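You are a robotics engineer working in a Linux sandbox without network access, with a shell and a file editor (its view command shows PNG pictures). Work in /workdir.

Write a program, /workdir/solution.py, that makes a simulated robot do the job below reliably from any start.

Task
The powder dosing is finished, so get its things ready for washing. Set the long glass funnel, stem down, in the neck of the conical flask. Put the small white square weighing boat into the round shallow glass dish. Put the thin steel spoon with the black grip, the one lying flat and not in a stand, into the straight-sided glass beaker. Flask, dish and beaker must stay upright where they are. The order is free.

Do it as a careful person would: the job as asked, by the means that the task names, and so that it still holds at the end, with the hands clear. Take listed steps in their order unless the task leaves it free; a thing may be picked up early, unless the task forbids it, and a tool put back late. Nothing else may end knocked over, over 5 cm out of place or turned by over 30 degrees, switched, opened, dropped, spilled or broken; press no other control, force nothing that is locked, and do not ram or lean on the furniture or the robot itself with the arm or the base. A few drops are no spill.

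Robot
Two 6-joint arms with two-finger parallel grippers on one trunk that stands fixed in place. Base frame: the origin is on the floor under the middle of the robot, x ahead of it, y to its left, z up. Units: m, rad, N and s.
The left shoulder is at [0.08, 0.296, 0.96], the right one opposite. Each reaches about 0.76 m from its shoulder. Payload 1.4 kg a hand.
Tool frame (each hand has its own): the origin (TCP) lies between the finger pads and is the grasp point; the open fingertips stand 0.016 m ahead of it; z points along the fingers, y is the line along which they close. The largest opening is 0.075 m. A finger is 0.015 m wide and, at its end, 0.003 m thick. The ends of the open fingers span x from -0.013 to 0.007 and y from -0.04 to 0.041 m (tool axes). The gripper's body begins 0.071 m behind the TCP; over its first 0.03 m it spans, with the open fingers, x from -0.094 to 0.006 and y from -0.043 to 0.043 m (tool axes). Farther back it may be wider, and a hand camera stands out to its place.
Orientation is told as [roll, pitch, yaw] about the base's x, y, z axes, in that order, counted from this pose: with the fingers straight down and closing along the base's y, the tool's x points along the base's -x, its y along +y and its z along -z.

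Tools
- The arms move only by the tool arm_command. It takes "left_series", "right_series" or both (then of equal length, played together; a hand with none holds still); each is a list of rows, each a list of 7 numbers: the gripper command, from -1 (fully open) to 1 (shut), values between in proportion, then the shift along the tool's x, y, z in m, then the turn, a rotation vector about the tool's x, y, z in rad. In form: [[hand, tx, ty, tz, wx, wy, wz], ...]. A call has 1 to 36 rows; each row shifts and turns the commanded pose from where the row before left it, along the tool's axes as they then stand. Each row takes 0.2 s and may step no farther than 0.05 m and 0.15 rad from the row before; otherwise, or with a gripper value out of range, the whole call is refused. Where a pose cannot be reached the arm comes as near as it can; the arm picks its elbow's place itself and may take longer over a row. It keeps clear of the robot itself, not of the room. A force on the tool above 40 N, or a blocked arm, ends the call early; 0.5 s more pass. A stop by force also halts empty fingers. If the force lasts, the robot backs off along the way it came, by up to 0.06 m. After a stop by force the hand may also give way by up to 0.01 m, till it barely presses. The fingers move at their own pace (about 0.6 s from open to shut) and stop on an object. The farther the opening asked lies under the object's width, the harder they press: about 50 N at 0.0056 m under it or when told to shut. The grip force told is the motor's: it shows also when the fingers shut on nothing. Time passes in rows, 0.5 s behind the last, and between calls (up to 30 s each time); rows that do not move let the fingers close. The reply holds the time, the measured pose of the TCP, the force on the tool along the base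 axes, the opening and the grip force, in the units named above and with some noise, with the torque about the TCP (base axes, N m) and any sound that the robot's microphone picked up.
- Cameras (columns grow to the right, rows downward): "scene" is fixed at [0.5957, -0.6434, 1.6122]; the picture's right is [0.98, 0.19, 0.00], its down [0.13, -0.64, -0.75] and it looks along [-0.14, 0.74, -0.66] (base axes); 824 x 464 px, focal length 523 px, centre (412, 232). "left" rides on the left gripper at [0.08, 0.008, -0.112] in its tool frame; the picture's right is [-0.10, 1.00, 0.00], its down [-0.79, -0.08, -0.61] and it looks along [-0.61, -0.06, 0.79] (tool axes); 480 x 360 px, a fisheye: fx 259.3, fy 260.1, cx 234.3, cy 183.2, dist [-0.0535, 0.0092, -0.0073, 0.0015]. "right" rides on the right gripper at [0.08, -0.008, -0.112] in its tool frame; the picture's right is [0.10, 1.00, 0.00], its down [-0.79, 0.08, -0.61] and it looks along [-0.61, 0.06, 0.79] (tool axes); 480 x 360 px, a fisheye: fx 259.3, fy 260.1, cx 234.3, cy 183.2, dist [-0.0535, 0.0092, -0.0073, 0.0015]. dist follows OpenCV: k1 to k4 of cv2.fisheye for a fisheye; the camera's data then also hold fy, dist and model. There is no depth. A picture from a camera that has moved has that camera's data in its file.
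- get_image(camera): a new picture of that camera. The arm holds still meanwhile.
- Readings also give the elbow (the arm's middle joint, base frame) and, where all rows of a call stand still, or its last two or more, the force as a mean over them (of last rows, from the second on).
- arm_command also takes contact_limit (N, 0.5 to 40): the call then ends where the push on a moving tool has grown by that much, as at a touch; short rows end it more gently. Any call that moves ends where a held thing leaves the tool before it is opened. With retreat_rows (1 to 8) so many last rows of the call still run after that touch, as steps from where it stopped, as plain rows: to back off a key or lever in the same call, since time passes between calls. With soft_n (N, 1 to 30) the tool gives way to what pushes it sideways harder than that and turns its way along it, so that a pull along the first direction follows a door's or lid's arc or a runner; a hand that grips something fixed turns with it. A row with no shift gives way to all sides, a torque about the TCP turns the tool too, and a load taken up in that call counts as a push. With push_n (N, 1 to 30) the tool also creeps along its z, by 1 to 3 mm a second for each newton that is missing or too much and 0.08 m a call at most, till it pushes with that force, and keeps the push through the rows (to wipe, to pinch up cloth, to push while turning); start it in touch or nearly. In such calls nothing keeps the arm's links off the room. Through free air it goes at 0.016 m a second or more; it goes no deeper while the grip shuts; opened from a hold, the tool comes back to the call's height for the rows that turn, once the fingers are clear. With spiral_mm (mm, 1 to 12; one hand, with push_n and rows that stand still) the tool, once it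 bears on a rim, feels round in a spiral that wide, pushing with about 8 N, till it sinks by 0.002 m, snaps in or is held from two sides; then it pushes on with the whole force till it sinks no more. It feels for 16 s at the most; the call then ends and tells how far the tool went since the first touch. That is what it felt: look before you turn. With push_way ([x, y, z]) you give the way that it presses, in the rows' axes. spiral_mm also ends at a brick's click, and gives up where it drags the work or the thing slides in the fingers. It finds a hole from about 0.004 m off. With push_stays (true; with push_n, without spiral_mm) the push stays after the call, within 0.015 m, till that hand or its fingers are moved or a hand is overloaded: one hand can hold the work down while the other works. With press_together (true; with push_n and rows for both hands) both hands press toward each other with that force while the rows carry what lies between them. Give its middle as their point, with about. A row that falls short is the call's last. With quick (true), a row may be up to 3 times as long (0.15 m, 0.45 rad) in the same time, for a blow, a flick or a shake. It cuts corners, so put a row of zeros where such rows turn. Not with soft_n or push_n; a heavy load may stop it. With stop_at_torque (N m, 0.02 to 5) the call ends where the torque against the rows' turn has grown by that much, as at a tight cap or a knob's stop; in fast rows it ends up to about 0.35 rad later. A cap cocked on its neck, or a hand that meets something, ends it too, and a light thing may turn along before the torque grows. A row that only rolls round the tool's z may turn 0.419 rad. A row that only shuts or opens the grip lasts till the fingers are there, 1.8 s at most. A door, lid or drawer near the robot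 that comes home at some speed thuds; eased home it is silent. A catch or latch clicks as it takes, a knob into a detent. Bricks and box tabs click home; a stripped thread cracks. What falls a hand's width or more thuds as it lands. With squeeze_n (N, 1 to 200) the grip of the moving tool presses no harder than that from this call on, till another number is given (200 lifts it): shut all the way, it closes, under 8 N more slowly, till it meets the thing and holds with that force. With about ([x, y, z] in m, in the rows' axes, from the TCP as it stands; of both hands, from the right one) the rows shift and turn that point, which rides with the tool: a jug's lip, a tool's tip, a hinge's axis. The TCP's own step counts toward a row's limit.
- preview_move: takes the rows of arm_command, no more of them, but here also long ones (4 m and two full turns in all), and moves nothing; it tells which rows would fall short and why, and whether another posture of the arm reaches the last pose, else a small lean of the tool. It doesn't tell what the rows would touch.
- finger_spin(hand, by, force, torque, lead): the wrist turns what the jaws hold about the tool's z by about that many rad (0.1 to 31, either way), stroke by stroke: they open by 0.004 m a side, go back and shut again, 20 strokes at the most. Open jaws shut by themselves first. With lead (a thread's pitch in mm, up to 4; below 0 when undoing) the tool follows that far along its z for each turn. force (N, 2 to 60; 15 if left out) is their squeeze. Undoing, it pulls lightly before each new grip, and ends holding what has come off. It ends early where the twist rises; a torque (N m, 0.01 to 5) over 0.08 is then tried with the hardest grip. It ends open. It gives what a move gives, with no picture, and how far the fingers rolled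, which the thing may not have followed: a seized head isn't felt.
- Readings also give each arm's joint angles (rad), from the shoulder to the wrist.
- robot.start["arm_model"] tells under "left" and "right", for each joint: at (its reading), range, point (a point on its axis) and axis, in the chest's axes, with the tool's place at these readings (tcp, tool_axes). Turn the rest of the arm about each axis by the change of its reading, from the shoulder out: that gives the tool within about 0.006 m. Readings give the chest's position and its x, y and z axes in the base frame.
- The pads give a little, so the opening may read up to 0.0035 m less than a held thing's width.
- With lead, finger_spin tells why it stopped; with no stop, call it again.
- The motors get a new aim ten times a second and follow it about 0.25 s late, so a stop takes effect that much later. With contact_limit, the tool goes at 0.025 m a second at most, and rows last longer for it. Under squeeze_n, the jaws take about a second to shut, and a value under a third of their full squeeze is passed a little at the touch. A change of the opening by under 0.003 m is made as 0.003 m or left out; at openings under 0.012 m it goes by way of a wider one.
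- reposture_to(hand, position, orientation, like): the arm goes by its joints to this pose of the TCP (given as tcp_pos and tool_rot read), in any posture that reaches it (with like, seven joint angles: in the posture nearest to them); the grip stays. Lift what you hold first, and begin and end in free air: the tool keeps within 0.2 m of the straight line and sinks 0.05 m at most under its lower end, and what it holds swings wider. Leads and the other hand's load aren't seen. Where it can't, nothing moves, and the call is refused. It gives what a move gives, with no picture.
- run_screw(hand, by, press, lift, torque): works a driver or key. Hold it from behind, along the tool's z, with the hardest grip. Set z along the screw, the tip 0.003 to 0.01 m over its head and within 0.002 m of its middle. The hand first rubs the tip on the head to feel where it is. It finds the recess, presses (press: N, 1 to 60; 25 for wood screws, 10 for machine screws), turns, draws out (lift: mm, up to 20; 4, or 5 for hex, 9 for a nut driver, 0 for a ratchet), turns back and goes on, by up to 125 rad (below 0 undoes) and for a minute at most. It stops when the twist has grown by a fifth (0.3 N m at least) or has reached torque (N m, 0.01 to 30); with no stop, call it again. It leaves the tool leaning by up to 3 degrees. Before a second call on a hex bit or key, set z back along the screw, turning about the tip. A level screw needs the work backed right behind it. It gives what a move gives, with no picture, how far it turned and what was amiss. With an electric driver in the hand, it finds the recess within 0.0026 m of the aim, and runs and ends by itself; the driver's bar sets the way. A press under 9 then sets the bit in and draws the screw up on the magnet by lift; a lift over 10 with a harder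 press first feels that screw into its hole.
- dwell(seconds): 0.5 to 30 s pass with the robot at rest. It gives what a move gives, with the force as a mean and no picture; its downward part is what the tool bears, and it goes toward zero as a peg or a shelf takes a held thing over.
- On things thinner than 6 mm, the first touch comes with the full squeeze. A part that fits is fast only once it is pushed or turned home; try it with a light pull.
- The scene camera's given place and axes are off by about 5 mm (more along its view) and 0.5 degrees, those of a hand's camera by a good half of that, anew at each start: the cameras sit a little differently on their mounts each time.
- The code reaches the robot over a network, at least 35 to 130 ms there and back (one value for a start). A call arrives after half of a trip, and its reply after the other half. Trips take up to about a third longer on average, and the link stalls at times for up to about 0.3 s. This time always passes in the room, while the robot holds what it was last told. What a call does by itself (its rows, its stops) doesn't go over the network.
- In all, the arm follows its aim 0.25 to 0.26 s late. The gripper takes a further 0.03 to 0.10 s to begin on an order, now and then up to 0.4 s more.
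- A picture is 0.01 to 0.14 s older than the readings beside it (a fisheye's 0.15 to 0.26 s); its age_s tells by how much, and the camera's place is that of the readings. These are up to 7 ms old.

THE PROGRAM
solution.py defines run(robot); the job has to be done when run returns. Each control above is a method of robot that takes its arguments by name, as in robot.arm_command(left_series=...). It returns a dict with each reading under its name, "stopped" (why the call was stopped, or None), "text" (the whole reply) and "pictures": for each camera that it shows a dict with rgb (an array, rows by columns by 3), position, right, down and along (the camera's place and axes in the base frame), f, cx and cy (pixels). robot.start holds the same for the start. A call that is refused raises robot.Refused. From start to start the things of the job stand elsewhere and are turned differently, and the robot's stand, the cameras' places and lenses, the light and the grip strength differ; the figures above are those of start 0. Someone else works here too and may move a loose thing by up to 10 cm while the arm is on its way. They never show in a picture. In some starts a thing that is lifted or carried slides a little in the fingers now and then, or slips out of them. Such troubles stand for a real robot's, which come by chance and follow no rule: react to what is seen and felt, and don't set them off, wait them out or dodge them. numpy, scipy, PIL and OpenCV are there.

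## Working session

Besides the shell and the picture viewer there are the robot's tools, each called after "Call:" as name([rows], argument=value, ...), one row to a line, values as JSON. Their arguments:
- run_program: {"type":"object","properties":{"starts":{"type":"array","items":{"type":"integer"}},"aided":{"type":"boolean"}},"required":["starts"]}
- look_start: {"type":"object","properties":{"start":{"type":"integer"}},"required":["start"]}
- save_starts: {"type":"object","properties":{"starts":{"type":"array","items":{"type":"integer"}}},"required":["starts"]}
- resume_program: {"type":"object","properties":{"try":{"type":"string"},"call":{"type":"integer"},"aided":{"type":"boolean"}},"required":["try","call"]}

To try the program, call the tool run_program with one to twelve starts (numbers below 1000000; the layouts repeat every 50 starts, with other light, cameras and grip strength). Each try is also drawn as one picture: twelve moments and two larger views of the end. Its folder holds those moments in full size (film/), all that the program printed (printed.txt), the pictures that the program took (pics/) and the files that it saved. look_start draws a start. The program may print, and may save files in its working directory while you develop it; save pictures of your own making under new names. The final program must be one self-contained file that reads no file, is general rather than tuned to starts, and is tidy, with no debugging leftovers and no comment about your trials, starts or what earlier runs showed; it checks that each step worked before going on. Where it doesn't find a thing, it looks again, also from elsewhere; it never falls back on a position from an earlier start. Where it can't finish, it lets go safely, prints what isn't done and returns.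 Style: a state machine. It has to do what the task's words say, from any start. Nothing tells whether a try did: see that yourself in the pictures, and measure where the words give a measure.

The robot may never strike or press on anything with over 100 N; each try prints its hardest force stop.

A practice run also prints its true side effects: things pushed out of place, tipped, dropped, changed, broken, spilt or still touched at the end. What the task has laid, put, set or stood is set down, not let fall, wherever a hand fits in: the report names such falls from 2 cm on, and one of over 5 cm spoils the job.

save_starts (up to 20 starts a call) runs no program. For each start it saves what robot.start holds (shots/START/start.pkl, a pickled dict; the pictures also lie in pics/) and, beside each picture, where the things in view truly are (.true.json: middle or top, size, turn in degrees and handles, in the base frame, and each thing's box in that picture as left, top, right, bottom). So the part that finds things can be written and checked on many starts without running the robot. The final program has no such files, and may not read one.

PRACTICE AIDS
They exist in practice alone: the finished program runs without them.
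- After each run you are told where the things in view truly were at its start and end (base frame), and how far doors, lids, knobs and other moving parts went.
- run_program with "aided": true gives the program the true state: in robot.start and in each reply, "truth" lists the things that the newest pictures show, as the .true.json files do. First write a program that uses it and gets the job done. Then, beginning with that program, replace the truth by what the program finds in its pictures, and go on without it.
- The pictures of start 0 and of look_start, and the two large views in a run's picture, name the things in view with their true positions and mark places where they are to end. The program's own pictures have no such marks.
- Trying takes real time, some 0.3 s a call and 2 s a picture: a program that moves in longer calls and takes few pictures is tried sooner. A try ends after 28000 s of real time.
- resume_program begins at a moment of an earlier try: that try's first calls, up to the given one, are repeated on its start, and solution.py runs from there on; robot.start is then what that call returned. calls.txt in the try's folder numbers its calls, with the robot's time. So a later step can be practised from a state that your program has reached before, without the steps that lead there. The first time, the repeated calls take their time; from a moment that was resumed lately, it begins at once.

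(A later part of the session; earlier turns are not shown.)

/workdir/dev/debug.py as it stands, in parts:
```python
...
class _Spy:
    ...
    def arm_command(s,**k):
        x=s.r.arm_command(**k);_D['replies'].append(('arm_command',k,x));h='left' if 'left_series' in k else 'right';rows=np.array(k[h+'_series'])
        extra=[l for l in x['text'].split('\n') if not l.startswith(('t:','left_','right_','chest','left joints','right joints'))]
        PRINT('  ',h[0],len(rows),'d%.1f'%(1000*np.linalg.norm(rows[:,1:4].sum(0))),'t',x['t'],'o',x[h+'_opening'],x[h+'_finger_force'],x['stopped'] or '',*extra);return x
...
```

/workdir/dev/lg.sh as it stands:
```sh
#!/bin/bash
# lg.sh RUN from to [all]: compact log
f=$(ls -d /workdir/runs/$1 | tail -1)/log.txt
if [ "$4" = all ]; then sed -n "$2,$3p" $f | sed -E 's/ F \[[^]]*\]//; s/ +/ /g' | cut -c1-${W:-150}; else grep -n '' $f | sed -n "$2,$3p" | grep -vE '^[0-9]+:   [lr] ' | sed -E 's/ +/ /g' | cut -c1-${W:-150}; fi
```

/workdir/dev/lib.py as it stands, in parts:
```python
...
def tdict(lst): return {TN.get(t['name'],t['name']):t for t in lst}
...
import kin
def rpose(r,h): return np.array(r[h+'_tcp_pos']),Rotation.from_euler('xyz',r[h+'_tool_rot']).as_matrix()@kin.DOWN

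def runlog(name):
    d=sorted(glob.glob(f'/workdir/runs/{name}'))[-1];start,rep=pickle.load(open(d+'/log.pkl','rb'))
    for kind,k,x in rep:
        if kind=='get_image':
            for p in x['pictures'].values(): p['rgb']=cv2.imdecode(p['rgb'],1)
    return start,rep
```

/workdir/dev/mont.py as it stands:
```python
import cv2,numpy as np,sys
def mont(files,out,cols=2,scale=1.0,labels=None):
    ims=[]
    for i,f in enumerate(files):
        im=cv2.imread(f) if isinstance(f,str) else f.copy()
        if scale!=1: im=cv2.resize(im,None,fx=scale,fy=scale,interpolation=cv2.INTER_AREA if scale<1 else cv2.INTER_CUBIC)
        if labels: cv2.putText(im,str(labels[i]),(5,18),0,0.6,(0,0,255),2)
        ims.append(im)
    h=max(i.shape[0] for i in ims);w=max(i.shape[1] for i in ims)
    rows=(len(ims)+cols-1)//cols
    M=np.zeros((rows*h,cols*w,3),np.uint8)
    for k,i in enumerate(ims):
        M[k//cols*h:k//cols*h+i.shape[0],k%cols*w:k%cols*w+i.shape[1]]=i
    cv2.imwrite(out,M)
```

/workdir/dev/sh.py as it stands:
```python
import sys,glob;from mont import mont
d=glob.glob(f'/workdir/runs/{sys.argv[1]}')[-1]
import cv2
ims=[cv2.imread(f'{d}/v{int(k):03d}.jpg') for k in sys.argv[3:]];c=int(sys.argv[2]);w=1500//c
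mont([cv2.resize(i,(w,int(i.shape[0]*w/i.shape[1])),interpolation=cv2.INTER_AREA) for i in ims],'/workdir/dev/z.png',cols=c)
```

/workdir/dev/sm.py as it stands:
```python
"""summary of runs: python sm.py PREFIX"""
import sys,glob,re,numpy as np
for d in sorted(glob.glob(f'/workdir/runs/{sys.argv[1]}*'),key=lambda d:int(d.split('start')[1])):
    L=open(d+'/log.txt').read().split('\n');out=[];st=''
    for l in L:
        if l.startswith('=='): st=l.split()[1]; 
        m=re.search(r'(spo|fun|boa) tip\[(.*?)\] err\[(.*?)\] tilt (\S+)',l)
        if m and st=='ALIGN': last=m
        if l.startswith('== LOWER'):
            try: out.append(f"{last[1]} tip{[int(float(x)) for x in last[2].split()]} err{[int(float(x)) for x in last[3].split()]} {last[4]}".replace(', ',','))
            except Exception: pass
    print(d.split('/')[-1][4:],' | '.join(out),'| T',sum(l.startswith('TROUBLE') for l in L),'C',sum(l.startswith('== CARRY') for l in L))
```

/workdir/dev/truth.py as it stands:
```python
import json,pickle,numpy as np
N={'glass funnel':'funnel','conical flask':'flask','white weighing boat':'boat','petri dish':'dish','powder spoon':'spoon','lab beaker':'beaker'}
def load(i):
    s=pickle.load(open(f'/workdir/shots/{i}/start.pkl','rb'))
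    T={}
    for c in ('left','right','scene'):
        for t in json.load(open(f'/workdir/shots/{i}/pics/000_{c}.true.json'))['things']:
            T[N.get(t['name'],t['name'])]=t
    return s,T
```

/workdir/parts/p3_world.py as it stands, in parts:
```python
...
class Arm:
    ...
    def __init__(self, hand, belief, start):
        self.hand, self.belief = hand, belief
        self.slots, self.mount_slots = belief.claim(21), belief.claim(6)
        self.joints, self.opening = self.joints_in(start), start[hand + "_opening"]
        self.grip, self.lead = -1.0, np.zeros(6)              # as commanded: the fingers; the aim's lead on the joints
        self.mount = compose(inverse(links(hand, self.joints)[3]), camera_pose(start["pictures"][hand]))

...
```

Call:
run_program(starts=[0,2,5,9,25], aided=true)

```text
start 0: the program ran to its end; ended at 252 s after 139 calls; force stops 0; side effects: weighing boat on the floor; picture: runs/008_start0/film.png
truly, at the start (base frame, m): glass funnel middle [0.545, 0.1, 0.934], turned 180.0 degrees; conical flask middle [0.707, -0.013, 0.982], turned 78.0 degrees; white weighing boat middle [0.462, 0.361, 0.915], turned 11.0 degrees; petri dish middle [0.53, 0.272, 0.917], turned -176.0 degrees; powder spoon middle [0.51, -0.1, 0.924], turned -179.0 degrees; lab beaker middle [0.586, -0.249, 0.957], turned 84.0 degrees; balance power key middle [0.727, 0.345, 0.959], slid to -0.0 (shut 0.0, open 0.002)
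truly, at the end (base frame, m): glass funnel middle [0.705, -0.012, 1.029], turned 149.0 degrees; conical flask middle [0.706, -0.014, 0.982], turned 78.0 degrees; white weighing boat middle [-0.098, 0.339, 0.005], turned -6.0 degrees; petri dish middle [0.53, 0.272, 0.917], turned -176.0 degrees; powder spoon middle [0.581, -0.247, 0.97], turned -147.0 degrees; lab beaker middle [0.586, -0.249, 0.957], turned 84.0 degrees; balance front door middle [0.692, 0.52, 1.099], slid to 0.0 (shut 0.0, open 0.16)
truly, parts that move: balance power key slides from 0 (shut) to 2 (open) mm: -0 at the start, -0 to -0 on the way, -0 at the end; balance front door slides from 0 (shut) to 160 (open) mm: 0 at the start, 0 to 0 on the way, 0 at the end; balance tare key slides from 0 (shut) to 2 (open) mm: -0 at the start, -0 to -0 on the way, -0 at the end; balance calibrate key slides from 0 (shut) to 2 (open) mm: -0 at the start, -0 to -0 on the way, -0 at the end; weighing pan slides from 0 (shut) to 3 (open) mm: 0 at the start, 0 to 0 on the way, 0 at the end; balance print key slides from 0 (shut) to 2 (open) mm: -0 at the start, -0 to -0 on the way, -0 at the end; acrylic cabinet door turns from 0 (shut) to 100 (open) degrees: 0 at the start, 0 to 0 on the way, 0 at the end; lower acrylic tray slides from 0 (shut) to 170 (open) mm: 0 at the start, 0 to 0 on the way, 0 at the end
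Could not lift the thing: the left arm stopped: stopped in row 8 (left hand): the held thing left the tool; the commanded pose is now the measured one
Could not bring the thing over its vessel: the left arm stopped: stopped in row 11 (left hand): the held thing left the tool; the commanded pose is now the measured one
NOT DONE: the boat has not been seen in the dish.
The spoon is in the beaker.
The funnel is in the flask.

start 2: the program ran to its end; ended at 261 s after 133 calls; force stops 0; side effects: none; picture: runs/008_start2/film.png
truly, at the start (base frame, m): glass funnel middle [0.495, 0.05, 0.934], turned 180.0 degrees; conical flask middle [0.692, 0.004, 0.982], turned 153.0 degrees; white weighing boat middle [0.46, 0.15, 0.915], turned 159.0 degrees; petri dish middle [0.538, 0.296, 0.917], turned -113.0 degrees; powder spoon middle [0.46, -0.15, 0.924], turned -179.0 degrees; lab beaker middle [0.587, -0.273, 0.957], turned 167.0 degrees; balance power key middle [0.677, 0.295, 0.959], slid to -0.0 (shut 0.0, open 0.002); balance front door middle [0.642, 0.47, 1.099], slid to 0.0 (shut 0.0, open 0.16)
truly, at the end (base frame, m): glass funnel middle [0.691, 0.001, 1.029], turned 151.0 degrees; conical flask middle [0.69, 0.001, 0.982], turned 154.0 degrees; white weighing boat middle [0.54, 0.296, 0.919], turned 180.0 degrees; petri dish middle [0.538, 0.296, 0.917], turned -113.0 degrees; powder spoon middle [0.584, -0.272, 0.971], turned -159.0 degrees; lab beaker middle [0.587, -0.273, 0.957], turned 167.0 degrees; balance front door middle [0.642, 0.47, 1.099], slid to 0.0 (shut 0.0, open 0.16); acrylic cabinet door middle [0.708, -0.332, 1.163], turned to 0.0 degrees (shut 0.0, open 100.0)
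truly, parts that move: balance power key slides from 0 (shut) to 2 (open) mm: -0 at the start, -0 to -0 on the way, -0 at the end; balance front door slides from 0 (shut) to 160 (open) mm: 0 at the start, 0 to 0 on the way, 0 at the end; acrylic cabinet door turns from 0 (shut) to 100 (open) degrees: 0 at the start, 0 to 0 on the way, 0 at the end; weighing pan slides from 0 (shut) to 3 (open) mm: 0 at the start, 0 to 0 on the way, 0 at the end; balance tare key slides from 0 (shut) to 2 (open) mm: -0 at the start, -0 to -0 on the way, -0 at the end; balance calibrate key slides from 0 (shut) to 2 (open) mm: -0 at the start, -0 to -0 on the way, -0 at the end; balance far door slides from 0 (shut) to 160 (open) mm: 0 at the start, 0 to 0 on the way, 0 at the end; lower acrylic tray slides from 0 (shut) to 170 (open) mm: 0 at the start, 0 to 0 on the way, 0 at the end
The boat is in the dish.
The spoon is in the beaker.
The funnel is in the flask.

start 5: the program ran to its end; ended at 234 s after 121 calls; force stops 0; side effects: none; picture: runs/008_start5/film.png
truly, at the start (base frame, m): glass funnel middle [0.545, 0.0, 0.934], turned 180.0 degrees; conical flask middle [0.734, -0.078, 0.982], turned 175.0 degrees; white weighing boat middle [0.443, 0.298, 0.915], turned 75.0 degrees; petri dish middle [0.589, 0.157, 0.917], turned -68.0 degrees; powder spoon middle [0.51, -0.2, 0.924], turned -179.0 degrees; lab beaker middle [0.621, -0.314, 0.957], turned -29.0 degrees; balance power key middle [0.727, 0.245, 0.959], slid to -0.0 (shut 0.0, open 0.002)
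truly, at the end (base frame, m): glass funnel middle [0.736, -0.077, 1.032], turned 151.0 degrees; conical flask middle [0.734, -0.078, 0.982], turned 175.0 degrees; white weighing boat middle [0.522, 0.365, 0.915], turned -106.0 degrees; petri dish middle [0.589, 0.157, 0.917], turned -68.0 degrees; powder spoon middle [0.621, -0.316, 0.972], turned -179.0 degrees; lab beaker middle [0.621, -0.314, 0.957], turned -29.0 degrees; balance front door middle [0.692, 0.42, 1.099], slid to 0.0 (shut 0.0, open 0.16)
truly, parts that move: balance power key slides from 0 (shut) to 2 (open) mm: -0 at the start, -0 to -0 on the way, -0 at the end; balance front door slides from 0 (shut) to 160 (open) mm: 0 at the start, 0 to 0 on the way, 0 at the end; weighing pan slides from 0 (shut) to 3 (open) mm: 0 at the start, 0 to 0 on the way, 0 at the end; balance far door slides from 0 (shut) to 160 (open) mm: 0 at the start, 0 to 0 on the way, 0 at the end; acrylic cabinet door turns from 0 (shut) to 100 (open) degrees: 0 at the start, 0 to 0 on the way, 0 at the end; lower acrylic tray slides from 0 (shut) to 170 (open) mm: 0 at the start, 0 to 0 on the way, 0 at the end; middle acrylic tray slides from 0 (shut) to 170 (open) mm: 0 at the start, 0 to 0 on the way, 0 at the end; top acrylic tray slides from 0 (shut) to 170 (open) mm: 0 at the start, 0 to 0 on the way, 0 at the end
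Could not bring the thing over its vessel: the left arm stopped: stopped in row 14 (left hand): the held thing left the tool; the commanded pose is now the measured one
NOT DONE: the boat has not been seen in the dish.
The spoon is in the beaker.
The funnel is in the flask.

start 9: the program did not end by itself; ended at 169 s after 97 calls; force stops 0; side effects: spoon medium is still touched; picture: runs/008_start9/film.png
truly, at the start (base frame, m): glass funnel middle [0.495, -0.05, 0.934], turned 180.0 degrees; conical flask middle [0.519, -0.162, 0.982], turned -112.0 degrees; white weighing boat middle [0.531, 0.244, 0.915], turned 82.0 degrees; petri dish middle [0.456, 0.059, 0.917], turned -176.0 degrees; powder spoon middle [0.46, -0.25, 0.924], turned -179.0 degrees; lab beaker middle [0.497, -0.342, 0.957], turned 35.0 degrees; balance front door middle [0.642, 0.37, 1.099], slid to 0.0 (shut 0.0, open 0.16); balance power key middle [0.677, 0.195, 0.959], slid to -0.0 (shut 0.0, open 0.002); analytical balance cord middle [0.578, 0.602, 0.919]; balance tare key middle [0.717, 0.195, 0.959], slid to -0.0 (shut 0.0, open 0.002); analytical balance middle [0.737, 0.342, 1.072], turned -90.0 degrees; glass vial middle [0.737, 0.378, 1.034], turned -90.0 degrees; weighing pan middle [0.737, 0.379, 0.998], slid to 0.0 (shut 0.0, open 0.003)
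truly, at the end (base frame, m): glass funnel middle [0.495, -0.044, 0.934], turned 124.0 degrees; conical flask middle [0.519, -0.162, 0.982], turned -112.0 degrees; white weighing boat middle [0.454, 0.06, 0.919], turned 60.0 degrees; petri dish middle [0.456, 0.059, 0.917], turned -177.0 degrees; powder spoon middle [0.526, -0.349, 1.103], turned 174.0 degrees; lab beaker middle [0.497, -0.342, 0.957], turned 35.0 degrees; acrylic cabinet door middle [0.708, -0.432, 1.163], turned to 0.0 degrees (shut 0.0, open 100.0); middle acrylic tray middle [0.884, -0.446, 1.161], slid to 0.0 (shut 0.0, open 0.17); top acrylic tray middle [0.884, -0.446, 1.279], slid to 0.0 (shut 0.0, open 0.17); lower acrylic tray middle [0.884, -0.446, 1.039], slid to 0.0 (shut 0.0, open 0.17); clear acrylic cabinet middle [0.892, -0.446, 1.16], turned -94.0 degrees; balance power key middle [0.677, 0.195, 0.959], slid to -0.0 (shut 0.0, open 0.002); balance tare key middle [0.717, 0.195, 0.959], slid to -0.0 (shut 0.0, open 0.002)
truly, parts that move: balance front door slides from 0 (shut) to 160 (open) mm: 0 at the start, 0 to 0 on the way, 0 at the end; balance power key slides from 0 (shut) to 2 (open) mm: -0 at the start, -0 to -0 on the way, -0 at the end; balance tare key slides from 0 (shut) to 2 (open) mm: -0 at the start, -0 to -0 on the way, -0 at the end; weighing pan slides from 0 (shut) to 3 (open) mm: 0 at the start, 0 to 0 on the way, 0 at the end; acrylic cabinet door turns from 0 (shut) to 100 (open) degrees: 0 at the start, 0 to 0 on the way, 0 at the end; balance calibrate key slides from 0 (shut) to 2 (open) mm: -0 at the start, -0 to -0 on the way, -0 at the end; balance print key slides from 0 (shut) to 2 (open) mm: -0 at the start, -0 to -0 on the way, -0 at the end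; balance far door slides from 0 (shut) to 160 (open) mm: 0 at the start, 0 to 0 on the way, 0 at the end
Could not take hold of the thing: the boat is not between the fingers
Could not take hold of the thing: the boat is not between the fingers

start 25: the program did not end by itself; ended at 99 s after 53 calls; force stops 0; side effects: spoon medium is still touched; picture: runs/008_start25/film.png
truly, at the start (base frame, m): glass funnel middle [0.545, 0.1, 0.934], turned 180.0 degrees; conical flask middle [0.695, -0.013, 0.982], turned 89.0 degrees; white weighing boat middle [0.569, 0.343, 0.915], turned -175.0 degrees; petri dish middle [0.49, 0.232, 0.917], turned -100.0 degrees; powder spoon middle [0.51, -0.1, 0.924], turned -179.0 degrees; lab beaker middle [0.522, -0.197, 0.957], turned 101.0 degrees; balance power key middle [0.727, 0.345, 0.959], slid to -0.0 (shut 0.0, open 0.002)
truly, at the end (base frame, m): glass funnel middle [0.545, 0.106, 0.934], turned 124.0 degrees; conical flask middle [0.695, -0.013, 0.982], turned 89.0 degrees; white weighing boat middle [0.49, 0.233, 0.919], turned 171.0 degrees; petri dish middle [0.49, 0.232, 0.917], turned -100.0 degrees; powder spoon middle [0.549, -0.184, 1.106], turned -166.0 degrees; lab beaker middle [0.522, -0.197, 0.957], turned 101.0 degrees; acrylic cabinet door middle [0.758, -0.282, 1.163], turned to 0.0 degrees (shut 0.0, open 100.0); middle acrylic tray middle [0.934, -0.296, 1.161], slid to 0.0 (shut 0.0, open 0.17); top acrylic tray middle [0.934, -0.296, 1.279], slid to 0.0 (shut 0.0, open 0.17); lower acrylic tray middle [0.934, -0.296, 1.039], slid to 0.0 (shut 0.0, open 0.17); balance tare key middle [0.767, 0.345, 0.959], slid to -0.0 (shut 0.0, open 0.002); clear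 acrylic cabinet middle [0.942, -0.296, 1.16], turned -94.0 degrees
truly, parts that move: balance power key slides from 0 (shut) to 2 (open) mm: -0 at the start, -0 to -0 on the way, -0 at the end; balance front door slides from 0 (shut) to 160 (open) mm: 0 at the start, 0 to 0 on the way, 0 at the end; weighing pan slides from 0 (shut) to 3 (open) mm: 0 at the start, 0 to 0 on the way, 0 at the end; balance far door slides from 0 (shut) to 160 (open) mm: 0 at the start, 0 to 0 on the way, 0 at the end; balance tare key slides from 0 (shut) to 2 (open) mm: -0 at the start, -0 to -0 on the way, -0 at the end; acrylic cabinet door turns from 0 (shut) to 100 (open) degrees: 0 at the start, 0 to 0 on the way, 0 at the end; lower acrylic tray slides from 0 (shut) to 170 (open) mm: 0 at the start, 0 to 0 on the way, 0 at the end; middle acrylic tray slides from 0 (shut) to 170 (open) mm: 0 at the start, 0 to 0 on the way, 0 at the end
```

```bash
cd /workdir; cat runs/008_start9/printed.txt | tail -20; tail -12 runs/008_start9/log.txt | cut -c1-170; echo; tail -12 runs/008_start25/log.txt| cut -c1-170; dev/lg.sh 008_start0 13 70 all
```

```text
Could not take hold of the thing: the boat is not between the fingers
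Could not take hold of the thing: the boat is not between the fingers

== PREPARE call 7
v4 scene bea 0.51 fun 0.60 fla 0.58 dis 0.59 spo 0.56 boa 0.49 |
== APPROACH call 8
 l 11 d176.6 t 20.3 o 0.0749 0.0 
v5 scene bea 0.51 fun 0.60 fla 0.58 dis 0.59 spo 0.56 boa 0.47 |
v6 left fun 0.51 fla 0.27 dis 0.62 boa 0.63 |
 l 2 d0.0 t 22.9 o 0.07 0.0 
 l 5 d57.1 t 24.5 o 0.07 0.1 
v7 scene bea 0.51 fun 0.60 fla 0.58 dis 0.58 spo 0.57 boa 0.42 |
v8 left fun 0.47(0.8) fla 0.27 dis 0.55(0.9) boa 0.59 |
== GRASP call 15
 l 7 d36.2 t 28.2 o 0.07 0.1 miss [ 0.6 1.3 0.8 0.3 -0.2 0.1]
v9 left fun 0.41(0.7) fla 0.25 dis 0.53(0.7) boa 0.52 |
 l 6 d24.6 t 30.4 o 0.07 0.0 miss [-1.2 -0.6 -0.4 -0.2 0.1 -0.1]
v10 left fun 0.36(0.7) fla 0.17 dis 0.53(0.6) boa 0.37 fla 0.18 fla 0.15 NOTFOUND |
 l 4 d5.9 t 32.4 o 0.07 0.2 miss [ 0.1 -0.2 -0.3 -0.2 0.2 0.1]
 settled [ 0. -0.2 -0.3]
 l 8 d0.0 t 36.1 o 0.0455 2.5 
== LIFT call 21
 l 9 d53.5 t 39.1 o 0.0231 0.0 stopped in row 8 (left hand): the held thing left the tool; the commanded pose is now the measured one stopped in row 8
TROUBLE the left arm stopped: stopped in row 8 (left hand): the held thing left the tool; the commanded pose is now the measured one
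== RECOVER call 22
 l 8 d0.0 t 41.2 o 0.0 9.4 
 l 2 d0.0 t 42.6 o 0.0703 0.0 
 l 10 d63.0 t 45.2 o 0.0703 0.0 miss [-1.1 -1.2 -1.7 -0. 0.5 -0.2]
 l 10 d163.4 t 47.9 o 0.0703 0.1 
 l 2 d0.0 t 48.9 o 0.0749 0.1 
== SURVEY call 27
v11 scene bea 0.50 fun 0.59 fla 0.58 dis 0.60 spo 0.56 boa 0.51 FOUND boa 0.51 |
v12 left bea 0.36 fun 0.51(0.9) fla 0.36 dis 0.64 spo 0.61 boa 0.00(0.0) boa 0.00(0.0) boa 0.51 FOUND boa 0.51 |
v13 right bea 0.47 fun 0.51 fla 0.41(0.8) dis 0.50 spo 0.55 |
== CHOOSE call 30
boat 0.0199 left
== PREPARE call 30
v14 scene bea 0.51 fun 0.60 fla 0.58 dis 0.60 spo 0.56 boa 0.52 |
== APPROACH call 31
 l 2 d0.0 t 54.6 o 0.0689 0.0 
 l 26 d204.8 t 60.3 o 0.0689 0.1 
v15 scene bea 0.51 fun 0.60 fla 0.58 dis 0.60 spo 0.57 boa 0.47 |
v16 left dis 0.62(0.6) boa 0.38 |
== GRASP call 35
 l 7 d29.9 t 63.6 o 0.0689 0.1 miss [ 1.8 -0.3 -2.9 0. -0. -0.3]
v17 left dis 0.60(0.5) boa 0.36 |
 l 6 d16.2 t 65.8 o 0.0689 0.0 miss [-0.5 0.9 -0. 0.1 0. 0.1]
v18 left dis 0.56(0.5) boa 0.28 |
 l 4 d8.3 t 67.5 o 0.0689 0.1 miss [ 0.5 -0.9 2. 0.2 -0.4 0.1]
 l 4 d4.5 t 68.9 o 0.0689 0.1 miss [-1.4 0.6 -0.2 -0.2 0.1 0.1]
 l 4 d3.8 t 70.2 o 0.0689 0.0 miss [ 1.5 -0.9 -0.6 0. -0.1 -0.2]
 settled [ 1.6 -0.9 -0.6]
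 l 8 d0.0 t 74.0 o 0.0451 6.9 
== LIFT call 43
 l 9 d47.9 t 76.4 o 0.0451 6.3 miss [-1.4 0.1 -1.9 -0.1 0.5 0.1]
== CARRY call 44
0.02 [-0.06 0. 0. ]
 l 22 d151.2 t 79.9 o 0.0231 0.1 stopped in row 11 (left hand): the held thing left the tool; the commanded pose is now the measured one heard: thud, 
TROUBLE the left arm stopped: stopped in row 11 (left hand): the held thing left the tool; the commanded pose is now the measured one
== RECOVER call 45
 l 8 d0.0 t 82.1 o 0.0 8.2 tail: cannot open 'runs/008_start9/log.txt' for reading: No such file or directory
tail: cannot open 'runs/008_start25/log.txt' for reading: No such file or directory
```

```bash
cd /workdir/runs; for d in 008_start*; do echo $d; ls -l --time-style=full-iso $d | awk '{print $7,$9,$5}' | sort | sed -n '2,4p;$p'; done; tail -3 008_start9/calls.txt 008_start25/calls.txt; ls 008_start25 | tr '\n' ' '; free -m; cat /sys/fs/cgroup/memory.max 2>/dev/null; cat /sys/fs/cgroup/memory.events 2>/dev/null
```

```text
008_start0
00:00:00.000000000 calls.txt 3047
00:00:00.000000000 film.png 1404004
12:43:44.968160806 solution.py 80607
12:56:20.240028277 film 4096
008_start2
00:00:00.000000000 calls.txt 2906
00:00:00.000000000 film.png 1459113
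12:43:46.996848739 solution.py 80607
12:56:39.784029212 film 4096
008_start25
00:00:00.000000000 calls.txt 1107
00:00:00.000000000 film.png 1353035
12:44:59.995791555 solution.py 80607
12:50:46.380012317 film 4096
008_start5
00:00:00.000000000 calls.txt 2637
00:00:00.000000000 film.png 1337800
12:43:46.656087431 solution.py 80607
12:55:39.464026328 film 4096
008_start9
00:00:00.000000000 calls.txt 2056
00:00:00.000000000 film.png 1433252
12:43:47.083984308 solution.py 80607
12:53:15.572019449 film 4096
calls.txt film film.png pics printed.txt solution.py v000.jpg v001.jpg v002.jpg v003.jpg v004.jpg v005.jpg v006.jpg v007.jpg v008.jpg v009.jpg v010.jpg v011.jpg v012.jpg v013.jpg v014.jpg v015.jpg v016.jpg v017.jpg v018.jpg v019.jpg v020.jpg v021.jpg v022.jpg v023.jpg                total        used        free      shared  buff/cache   available
Mem:            3984         304        3631          13         268        3679
Swap:              0           0           0tail: option used in invalid context -- 3
```

```bash
cd /workdir; dev/lg.sh 008_start5 13 75 all | cut -c1-130; grep -h 'heard' runs/008_start*/log.txt | sed 's/.*heard/heard/'
```

```text
== PREPARE call 7
v4 scene bea 0.53 fun 0.56 fla 0.57 dis 0.66 spo 0.56 boa 0.57 |
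== APPROACH call 8
 l 10 d158.2 t 20.6 o 0.0751 0.1 
v5 scene bea 0.53 fun 0.56 fla 0.57 dis 0.66 spo 0.56 boa 0.62 |
v6 left bea 0.32 fun 0.50(0.9) fla 0.41(0.4) dis 0.59 spo 0.58 boa 0.59 |
 l 2 d0.0 t 23.2 o 0.07 0.2 
 l 5 d43.4 t 24.8 o 0.07 0.0 
v7 scene bea 0.53 fun 0.56 fla 0.57 dis 0.67 spo 0.57 boa 0.61 |
v8 left bea 0.30 fun 0.48(0.6) dis 0.52(0.6) spo 0.57 boa 0.56 |
== GRASP call 15
 l 7 d37.4 t 28.2 o 0.07 0.0 miss [-1.5 0.1 -0.7 0.1 0.2 0. ]
v9 left bea 0.31 fun 0.53(0.5) dis 0.52(0.4) spo 0.56 boa 0.45 |
 l 6 d23.3 t 30.6 o 0.07 0.1 miss [ 0.4 -0.5 -0.3 0. 0.1 0. ]
v10 left bea 0.32 fun 0.50(0.4) dis 0.49(0.4) spo 0.55(0.9) boa 0.42 |
 l 4 d6.9 t 32.5 o 0.07 0.1 miss [-0.6 -0.2 -1. -0.1 0. 0.2]
 settled [-0.6 -0.2 -1. ]
 l 8 d0.0 t 36.3 o 0.0456 3.3 
== LIFT call 21
 l 8 d50.7 t 38.5 o 0.0456 2.9 miss [-2. 0.2 0.3 0.1 0.5 0.1]
== CARRY call 22
0.02 [-0.2764 0. 0. ]
 l 22 d346.6 t 43.0 o 0.0201 0.0 stopped in row 14 (left hand): the held thing left the tool; the commanded pose is now the measur
TROUBLE the left arm stopped: stopped in row 14 (left hand): the held thing left the tool; the commanded pose is now the measured 
== RECOVER call 23
 l 8 d0.0 t 45.2 o 0.0 10.0 
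 l 2 d0.0 t 46.6 o 0.0697 0.0 
 l 12 d199.1 t 49.6 o 0.0697 0.1 
 l 2 d0.0 t 50.8 o 0.0745 0.2 
== SURVEY call 27
v11 scene bea 0.53 fun 0.56 fla 0.57 dis 0.67 spo 0.56 boa 0.38 FOUND boa 0.45 |
v12 left bea 0.27 fun 0.50 fla 0.31 dis 0.54 spo 0.58 boa -0.01 boa -0.01 boa 0.09 NOTFOUND |
v13 right bea 0.47 fun 0.53 fla 0.56(0.3) dis 0.41 spo 0.49 boa -0.08 boa -0.08 boa 0.29 NOTFOUND |
== CHOOSE call 30
boat -inf None
spoon 0.0052 right
== PREPARE call 30
v14 scene bea 0.53 fun 0.56 fla 0.56 dis 0.67 spo 0.56 boa 0.44 |
 l 24 d452.2 t 62.7 o 0.0745 0.1 
v15 left bea 0.34 fun 0.50(0.6) fla 0.49 spo 0.59 boa 0.03 boa 0.03 boa 0.17 NOTFOUND |
== APPROACH call 33
 r 2 d0.0 t 64.9 o 0.052 0.1 
 r 17 d305.7 t 68.9 o 0.052 0.0 
v16 scene bea 0.53 fun 0.57 fla 0.56 dis 0.68 spo 0.58(0.8) boa 0.43 |
v17 right bea 0.42(0.7) fun 0.48(0.9) dis 0.56(0.4) spo 0.53(0.9) boa -0.04 boa -0.04 boa 0.27 NOTFOUND |
== GRASP call 37
 r 7 d33.7 t 72.8 o 0.052 0.0 miss [ 0.2 -0.4 1.4 -0.2 0.3 0.2]
v18 right bea 0.34(0.7) fun 0.45(0.8) spo 0.52(0.9) boa -0.08 boa -0.08 boa 0.30 NOTFOUND |
 r 6 d24.2 t 75.5 o 0.052 0.1 miss [-0.1 0.1 -3.1 -0.1 -0. -0. ]
v19 right bea 0.34(0.7) fun 0.37(0.7) fla 0.30(0.3) spo 0.53(0.9) boa 0.01 boa 0.01 boa 0.27 NOTFOUND |
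 r 4 d3.4 t 77.9 o 0.052 0.0 miss [ 0. 0.2 -2.5 0.2 0.2 -0.2]
 r 4 d6.3 t 79.3 o 0.052 0.1 miss [-1.8 -0.3 -2.8 -0. 0.6 0.1]
 r 4 d8.5 t 80.7 o 0.052 0.0 miss [ 2.7 0.3 3.1 0.1 -0.5 0. ]
 settled [2.8 0.4 3.1]
 r 8 d0.0 t 83.9 o 0.0313 21.5 
== LIFT call 45
 r 9 d49.2 t 86.3 o 0.0313 21.8 miss [-1.7 0.8 -2.4 -0.1 0.5 0.2]
== CARRY call 46
0.0052 [-0.0337 0.3316 1. ]
 r 27 d408.3 t 92.5 o 0.0313 21.4 
 r 26 d318.2 t 98.3 o 0.0313 21.1 
== ALIGN call 48
v20 left bea 0.30 fun 0.07(0.5) fla 0.50 boa -0.00 spo 0.37(0.7) fun 0.05(0.5) boa -0.00 fun 0.19 NOTFOUND boa 0.18 NOTFOUND | spo
heard: thud, thud stopped in row 11 (left hand): the held thing left the tool; the commanded pose is now the measured one
heard: thud stopped in row 14 (left hand): the held thing left the tool; the commanded pose is now the measured one
```

```bash
cd /workdir/dev; python sh.py 008_start0 2 10 11 18 19; cat > t25.py <<'EOF'
from lib import *
import sys
for run in sys.argv[1:]:
    start,rep=runlog(run);last=None
    for i,(k,a,x) in enumerate(rep):
        if k=='get_image':
            T=tdict(x.get('truth',[]))
            if 'boat' in T:
                b=T['boat'];s=(tuple(np.round(b['centre'],3)),b['yaw'],b['tilt'])
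                if last is None or np.linalg.norm(np.subtract(s[0],last[0]))>.002: print(run,i,x['t'],np.array(s[0]),s[1:]);last=s
        elif x['stopped']: 
            h='left' if 'left_series' in a else 'right';print('   STOP',i,x['t'],x[h+'_tcp_pos'],x[h+'_tool_rot'],x[h+'_opening'])
EOF
python t25.py 008_start0 008_start5 007_start0 007_start5 007_start2 007_start9 006_start0 006_start2 006_start5
```

```text
Traceback (most recent call last):
  File "/workdir/dev/t25.py", line 10, in <module>
    if last is None or np.linalg.norm(np.subtract(s[0],last[0]))>.002: print(run,i,x['t'],np.array(s[0]),s[1:]);last=s
                                                                                   ~^^^^^
KeyError: 't'
```

View /workdir/dev/z.png

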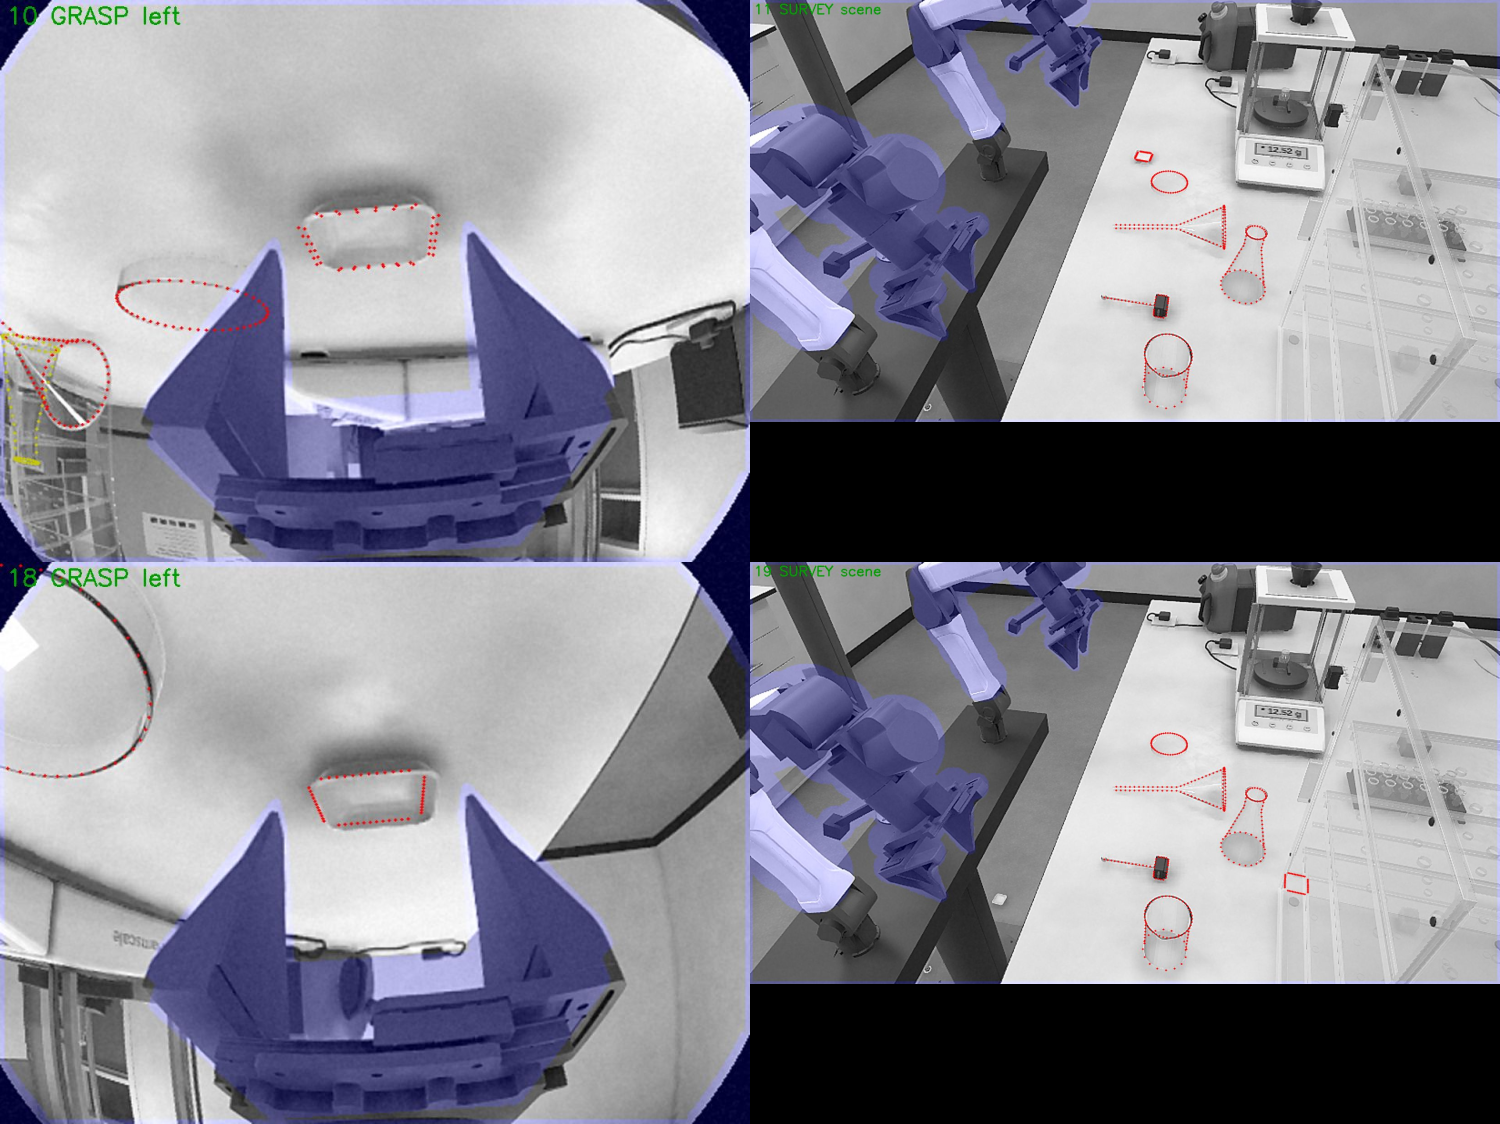

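```bash
cd /workdir/dev; sed -i "s/print(run,i,x\['t'\],/print(run,i,/" t25.py; python t25.py 008_start0 008_start5 007_start0 007_start5 007_start2 007_start9 006_start0 006_start2 006_start5 2>&1 | cut -c1-150
```

```text
008_start0 4 [0.462 0.361 0.915] (11.0, 0)
   STOP 21 39.1 [0.4426, 0.359, 0.981] [0.042, -0.6, 0.159] 0.0231
008_start0 27 [0.449 0.377 0.915] (-3.0, 0)
   STOP 44 79.9 [0.4572, 0.3585, 1.0776] [-0.33, -0.628, 1.475] 0.0231
008_start0 49 [-0.098  0.339  0.005] (-6.0, 0)
008_start5 4 [0.443 0.298 0.915] (75.0, 0)
   STOP 22 43.0 [0.4936, 0.262, 1.1254] [0.368, -1.061, -0.656] 0.0201
008_start5 27 [0.522 0.365 0.915] (-106.0, 180)
007_start0 4 [0.462 0.361 0.915] (11.0, 0)
007_start0 22 [0.534 0.273 0.96 ] (-4.0, 1)
   STOP 24 40.7 [0.5299, 0.267, 0.952] [0.036, -0.578, -0.108] 0.029
007_start0 28 [0.524 0.283 0.922] (-22.0, 9)
   STOP 45 73.8 [0.5531, -0.1027, 0.9813] [0.147, -0.517, -0.032] 0.0091
007_start5 4 [0.443 0.298 0.915] (75.0, 0)
   STOP 23 42.7 [0.5018, 0.1388, 1.0207] [-0.295, -0.401, -0.096] 0.0146
007_start5 27 [0.385 0.093 0.915] (34.0, 180)
007_start2 2 [0.46  0.15  0.915] (159.0, 0)
007_start2 20 [0.546 0.296 0.965] (-180.0, 1)
007_start2 23 [0.542 0.294 0.95 ] (-179.0, 1)
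007_start2 26 [0.54  0.293 0.931] (180.0, 1)
007_start2 30 [0.541 0.296 0.919] (180.0, 0)
007_start9 2 [0.531 0.244 0.915] (82.0, 0)
007_start9 22 [0.458 0.058 0.961] (60.0, 0)
007_start9 25 [0.453 0.058 0.929] (61.0, 1)
007_start9 29 [0.455 0.059 0.919] (61.0, 0)
   STOP 83 149.9 [0.4924, -0.0452, 0.9774] [0.311, -0.352, 0.009] 0.0
   STOP 102 184.7 [0.4767, -0.039, 0.9805] [0.052, -0.44, 0.014] 0.0
006_start0 4 [0.462 0.361 0.915] (11.0, 0)
006_start0 21 [0.448 0.359 0.954] (11.0, 8)
   STOP 22 42.6 [0.518, 0.2864, 1.0195] [0.126, -0.595, -0.204] 0.0206
006_start0 25 [0.484 0.321 0.915] (140.0, 0)
006_start0 43 [0.474 0.315 0.955] (141.0, 2)
006_start0 45 [0.529 0.27  0.996] (86.0, 0)
006_start0 56 [0.529 0.271 0.992] (89.0, 4)
006_start0 57 [0.529 0.27  0.994] (89.0, 8)
006_start0 61 [0.596 0.174 0.915] (-93.0, 0)
006_start0 173 [0.578 0.178 0.952] (-94.0, 7)
   STOP 174 285.2 [0.5109, 0.1105, 1.048] [-0.077, -0.957, -0.201] 0.0269
006_start0 177 [0.466 0.055 0.915] (35.0, 180)
006_start2 2 [0.46  0.15  0.915] (159.0, 0)
006_start2 20 [0.449 0.153 0.958] (159.0, 1)
006_start2 22 [0.542 0.292 1.004] (178.0, 4)
006_start2 27 [0.54  0.296 0.94 ] (179.0, 10)
006_start2 33 [0.542 0.296 0.919] (-179.0, 0)
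006_start5 4 [0.443 0.298 0.915] (75.0, 0)
006_start5 17 [0.384 0.253 0.915] (71.0, 0)
006_start5 38 [0.367 0.255 0.956] (73.0, 10)
   STOP 39 63.6 [0.4022, 0.2482, 0.9991] [0.032, -0.7, -0.354] 0.032
006_start5 43 [0.379 0.227 0.915] (74.0, 0)
006_start5 59 [0.364 0.229 0.958] (74.0, 1)
006_start5 61 [0.594 0.156 1.01 ] (74.0, 1)
006_start5 65 [0.591 0.156 0.921] (74.0, 5)
006_start5 70 [0.589 0.155 0.919] (74.0, 0)
```

```bash
cd /workdir; python dev/sm.py 008_start[025]; for s in 0 2 5; do echo S$s; awk '/^==/{st=$2} /^v/ && (st=="ALIGN"||st=="LOWER"||st=="CHECK"||st=="FINISH"){print st,$0}' runs/008_start$s/log.txt | sed -E 's/ (bea|fla|dis) [-0-9.]+(\([0-9.]+\))?( NOTFOUND)?//g; s/ +/ /g' | cut -c1-140; done
```

```text
start0 spo tip[2,4,120] err[-1,-3,-4] 22/22 | fun tip[-3,-5,166] err[1,2,-3] 0/0 | T 2 C 3
start2 boa tip[1,-1,38] err[-2,1,1] 0/1 | spo tip[-14,1,118] err[12,0,-7] 17/20 | fun tip[-1,-2,158] err[0,2,-3] 1/1 | T 0 C 4
start5 spo tip[6,-3,123] err[-3,4,-4] 18/18 | fun tip[3,-1,151] err[-1,-2,3] 1/1 | T 1 C 3
S0
ALIGN v28 left boa 0.05 spo 0.38(0.7) boa 0.05 boa 0.21 NOTFOUND | spo tip[ 4. 9. 143.] err[-2. -6. -1.] tilt 23/20
ALIGN v29 scene fun 0.00(0.0) boa 0.37 spo 0.49(0.5) fun 0.00(0.0) fun 0.59 FOUND fun 0.59(0.7) | spo tip[ 4. 7. 143.] err[-1. -5. -4.] tilt
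ALIGN v30 right | spo tip[ 4. 6. 142.] err[-1. -5. -3.] tilt 20/20
ALIGN v31 left boa 0.05 spo 0.41(0.7) boa 0.05 boa 0.27 NOTFOUND | spo tip[ 2. 4. 121.] err[-0. -4. -5.] tilt 22/22
ALIGN v32 scene fun 0.59(0.8) boa 0.36 spo 0.49(0.6) | spo tip[ 2. 4. 121.] err[-1. -3. -5.] tilt 22/22
ALIGN v33 right | spo tip[ 2. 4. 120.] err[-1. -3. -4.] tilt 22/22
LOWER v34 left boa 0.05 spo 0.41(0.7) boa 0.05 boa 0.26 NOTFOUND | spo tip[-9. 2. 78.] err[-2. -4. -4.] tilt 23/23
LOWER v35 left boa 0.02 spo 0.40(0.7) boa 0.02 boa 0.20 NOTFOUND | spo tip[-18. 2. 35.] err[ 1. -5. -4.] tilt 21/22
CHECK v36 right spo 0.39(0.7) |
CHECK v37 scene fun 0.60 boa 0.35 spo 0.03 spo -0.02 |
CHECK v38 left boa 0.06 spo 0.23 boa 0.06 spo 0.22 boa 0.27 NOTFOUND |
ALIGN v45 right | fun tip[ -3. -9. 192.] err[ 3. 10. -3.] tilt 0/1
ALIGN v46 scene boa 0.34 fun 0.25(0.9) spo 0.11 spo 0.09 | fun tip[ -7. -9. 192.] err[ 0. 8. -3.] tilt 2/1
ALIGN v47 left | fun tip[ -7. -9. 193.] err[ 0. 8. -4.] tilt 2/1
ALIGN v48 right fun 0.42(0.4) | fun tip[ 1. -9. 158.] err[ 2. 6. -2.] tilt 1/1
ALIGN v49 scene boa 0.34 fun 0.27(0.9) spo 0.09 spo 0.08 | fun tip[ 1. -9. 158.] err[ 0. 4. -3.] tilt 1/1
ALIGN v50 left | fun tip[ 1. -9. 159.] err[ 0. 4. -4.] tilt 1/1
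ALIGN v51 right fun 0.45(0.3) | fun tip[ -3. -5. 164.] err[ 3. 4. -3.] tilt 1/0
ALIGN v52 scene boa 0.34 fun 0.26(0.9) spo 0.08 spo 0.13 | fun tip[ -3. -5. 164.] err[ 1. 2. -2.] tilt 0/0
ALIGN v53 left | fun tip[ -3. -5. 166.] err[ 1. 2. -3.] tilt 0/0
LOWER v54 right fun 0.37(0.4) | fun tip[ 2. -4. 134.] err[-0. 3. -4.] tilt 0/1
LOWER v55 right fun 0.32(0.8) | fun tip[-1. -3. 97.] err[ 1. 3. -1.] tilt 0/0
LOWER v56 right fun 0.37 | fun tip[-2. -1. 49.] err[0. 1. 0.] tilt 0/0
CHECK v57 left fun 0.31(0.7) |
CHECK v58 scene boa 0.35 fun 0.32(0.9) spo 0.14 spo 0.08 |
CHECK v59 right fun 0.24 |
FINISH v60 scene boa 0.37 fun 0.34 spo 0.12 spo 0.11 |
FINISH v61 left boa 0.07 fun 0.18(0.7) spo 0.34 boa 0.07 fun 0.18(0.7) boa 0.11 NOTFOUND |
FINISH v62 right spo 0.31 |
S2
ALIGN v11 scene fun 0.47 | boa tip[ 6. -5. 50.] err[-5. 5. -1.] tilt 0/1
ALIGN v12 left fun 0.43(0.6) | boa tip[ 6. -5. 50.] err[-2. 1. 1.] tilt 1/1
ALIGN v13 scene fun 0.54 | boa tip[ 6. -5. 50.] err[-2. 1. 1.] tilt 1/1
ALIGN v14 left fun 0.42(0.6) | boa tip[ 6. -5. 50.] err[-2. 1. 1.] tilt 1/1
ALIGN v15 scene fun 0.54 | boa tip[ 1. -1. 38.] err[-2. 1. 1.] tilt 0/1
ALIGN v16 left fun 0.38(0.6) | boa tip[ 1. -1. 38.] err[-2. 1. 1.] tilt 0/1
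LOWER v17 left fun 0.32(0.6) | boa tip[ 1. 0. 17.] err[-2. 0. 0.] tilt 1/1
CHECK v18 left fun 0.45(0.7) boa 0.58 |
CHECK v19 scene fun 0.54 boa 0.34(0.9) |
CHECK v20 right fun 0.45 spo 0.50 boa 0.18 boa 0.18 |
ALIGN v27 left fun 0.36(0.3) spo 0.32(0.6) | spo tip[ -1. 15. 139.] err[ 8. 1. -4.] tilt 13/15
ALIGN v28 scene fun 0.53(0.7) | spo tip[ -1. 15. 139.] err[ 8. 1. -4.] tilt 13/15
ALIGN v29 right | spo tip[ -1. 16. 139.] err[ 6. 4. -5.] tilt 13/15
ALIGN v30 left fun 0.35(0.3) spo 0.36(0.7) | spo tip[-10. 1. 142.] err[13. -1. -6.] tilt 15/19
ALIGN v31 scene fun 0.52(0.7) | spo tip[-11. 1. 142.] err[13. -1. -6.] tilt 15/19
ALIGN v32 right | spo tip[-11. 1. 142.] err[13. -1. -6.] tilt 15/19
ALIGN v33 left fun 0.35(0.3) spo 0.36(0.7) | spo tip[-14. 1. 118.] err[13. -1. -7.] tilt 16/20
ALIGN v34 scene fun 0.50(0.7) | spo tip[-14. 1. 118.] err[13. -1. -7.] tilt 16/20
ALIGN v35 right | spo tip[-14. 1. 118.] err[12. 0. -7.] tilt 17/20
LOWER v36 left fun 0.36(0.3) spo 0.33(0.7) | spo tip[-17. 1. 81.] err[12. -1. -7.] tilt 16/19
LOWER v37 left fun 0.37(0.3) spo 0.39(0.6) | spo tip[-28. -0. 31.] err[ 6. -3. -3.] tilt 19/20
CHECK v38 right spo 0.57(0.8) |
CHECK v39 scene fun 0.51(0.7) spo 0.57(0.6) |
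CHECK v40 left fun 0.37(0.3) spo 0.48 |
ALIGN v47 right fun 0.51(0.4) boa 0.31 | fun tip[ -4. -7. 184.] err[ 2. 7. -3.] tilt 0/1
ALIGN v48 scene fun 0.33(0.9) spo 0.54 boa 0.42 | fun tip[ -7. -9. 184.] err[ 1. 3. -4.] tilt 1/1
ALIGN v49 left | fun tip[ -7. -9. 184.] err[ 1. 3. -4.] tilt 1/1
ALIGN v50 right fun 0.38(0.7) boa 0.29 | fun tip[ 0. -2. 158.] err[ 0. 3. -3.] tilt 1/1
ALIGN v51 scene fun 0.31(0.9) spo 0.54 boa 0.53(0.6) | fun tip[ -1. -2. 158.] err[-0. 2. -3.] tilt 1/1
ALIGN v52 left | fun tip[ -1. -2. 158.] err[-0. 2. -3.] tilt 1/1
LOWER v53 right fun 0.37(0.8) boa 0.31 | fun tip[ -0. -4. 138.] err[-1. 3. -3.] tilt 0/1
LOWER v54 right fun 0.39 boa 0.31 | fun tip[ 1. 2. 101.] err[2. 3. 1.] tilt 1/1
LOWER v55 right fun 0.38 boa 0.30 | fun tip[-1. -1. 40.] err[ 1. -0. 1.] tilt 1/1
CHECK v56 left fun 0.29(0.6) |
CHECK v57 scene fun 0.24(0.7) spo 0.53 |
CHECK v58 right fun 0.11 boa 0.17(0.3) fun 0.12 |
FINISH v59 scene fun 0.26 spo 0.54 boa 0.43 |
FINISH v60 left fun 0.12(0.4) spo 0.38 boa 0.49 |
FINISH v61 right fun -0.03(0.3) spo 0.51 boa 0.30 |
S5
ALIGN v20 left fun 0.07(0.5) boa -0.00 spo 0.37(0.7) fun 0.05(0.5) boa -0.00 fun 0.19 NOTFOUND boa 0.18 NOTFOUND | spo tip[ 2. 1. 143.] err[
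ALIGN v21 scene fun 0.00(0.0) boa 0.38 spo 0.50(0.7) fun 0.00(0.0) fun 0.57 FOUND fun 0.57 | spo tip[ 2. 1. 143.] err[-5. 2. -5.] tilt 20/19
ALIGN v22 right | spo tip[ 2. 1. 143.] err[-5. 2. -5.] tilt 20/19
ALIGN v23 left fun 0.40(0.4) boa 0.03 spo 0.45(0.7) boa 0.03 boa 0.23 NOTFOUND | spo tip[ 6. -3. 123.] err[-4. 3. -4.] tilt 18/18
ALIGN v24 scene fun 0.57 boa 0.38 spo 0.49(0.6) | spo tip[ 6. -3. 123.] err[-3. 4. -4.] tilt 18/18
ALIGN v25 right | spo tip[ 6. -3. 123.] err[-3. 4. -4.] tilt 18/18
LOWER v26 left fun 0.40(0.4) boa -0.02 spo 0.38(0.7) boa -0.02 boa 0.22 NOTFOUND | spo tip[-4. -3. 79.] err[-5. 3. -3.] tilt 20/19
LOWER v27 left fun 0.40(0.4) boa -0.03 spo 0.43(0.6) boa -0.03 boa 0.19 NOTFOUND | spo tip[-12. -3. 35.] err[-6. 3. -2.] tilt 19/18
CHECK v28 right spo 0.63(0.7) |
CHECK v29 scene fun 0.56 boa 0.18 spo 0.52 boa 0.18 boa 0.18 NOTFOUND |
CHECK v30 left fun 0.43(0.4) boa -0.05 spo 0.50 boa -0.05 boa 0.18 NOTFOUND |
ALIGN v37 left boa -0.07 fun 0.26(0.4) spo 0.57 boa -0.07 boa 0.20 NOTFOUND | fun tip[ 3. -0. 187.] err[-6. 1. 5.] tilt 2/2
ALIGN v38 scene fun 0.43(0.7) | fun tip[ -2. 1. 187.] err[-2. 1. 0.] tilt 3/2
ALIGN v39 right | fun tip[ -2. 1. 186.] err[-2. 1. 1.] tilt 3/2
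ALIGN v40 left boa -0.05 fun 0.26(0.7) spo 0.57 boa -0.05 boa 0.15 NOTFOUND | fun tip[ -3. -2. 157.] err[-2. -0. 5.] tilt 1/2
ALIGN v41 scene fun 0.42(0.7) | fun tip[ -2. -3. 157.] err[-3. 1. 3.] tilt 2/2
ALIGN v42 right | fun tip[ -2. -3. 158.] err[-3. 1. 2.] tilt 2/2
ALIGN v43 left boa -0.06 fun 0.24(0.7) spo 0.57 boa -0.06 boa 0.16 NOTFOUND | fun tip[ 2. 1. 152.] err[-3. -2. 3.] tilt 1/1
ALIGN v44 scene fun 0.43(0.7) | fun tip[ 3. -1. 152.] err[-1. -2. 2.] tilt 1/1
ALIGN v45 right | fun tip[ 3. -1. 151.] err[-1. -2. 3.] tilt 1/1
LOWER v46 left boa -0.04 fun 0.22 spo 0.57 boa -0.04 boa 0.22 NOTFOUND | fun tip[ 2. 1. 119.] err[-2. -2. 3.] tilt 1/1
LOWER v47 left boa -0.05 fun 0.24 spo 0.57 boa -0.05 boa 0.19 NOTFOUND | fun tip[-2. 1. 97.] err[-2. -1. -5.] tilt 1/1
LOWER v48 left boa -0.06 fun 0.22 boa -0.06 boa 0.22 NOTFOUND | fun tip[ 7. 5. 47.] err[-5. -4. -5.] tilt 0/2
CHECK v49 right fun 0.33(0.6) |
CHECK v50 scene boa 0.15 fun 0.42 spo 0.52 boa 0.15 boa 0.18 NOTFOUND |
CHECK v51 left boa -0.04(0.5) fun 0.18 fun 0.16 |
FINISH v52 scene boa 0.19 fun 0.44 spo 0.52 boa 0.19 boa 0.21 NOTFOUND |
FINISH v53 left boa -0.08 fun 0.18(0.6) spo 0.43 boa -0.08 fun 0.19(0.6) boa 0.04 NOTFOUND |
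FINISH v54 right boa -0.10 spo 0.54 boa -0.18 boa 0.22 NOTFOUND |Traceback (most recent call last):
  File "/workdir/dev/sm.py", line 4, in <module>
    L=open(d+'/log.txt').read().split('\n');out=[];st=''
      ~~~~^^^^^^^^^^^^^^
FileNotFoundError: [Errno 2] No such file or directory: '/workdir/runs/008_start25/log.txt'
```

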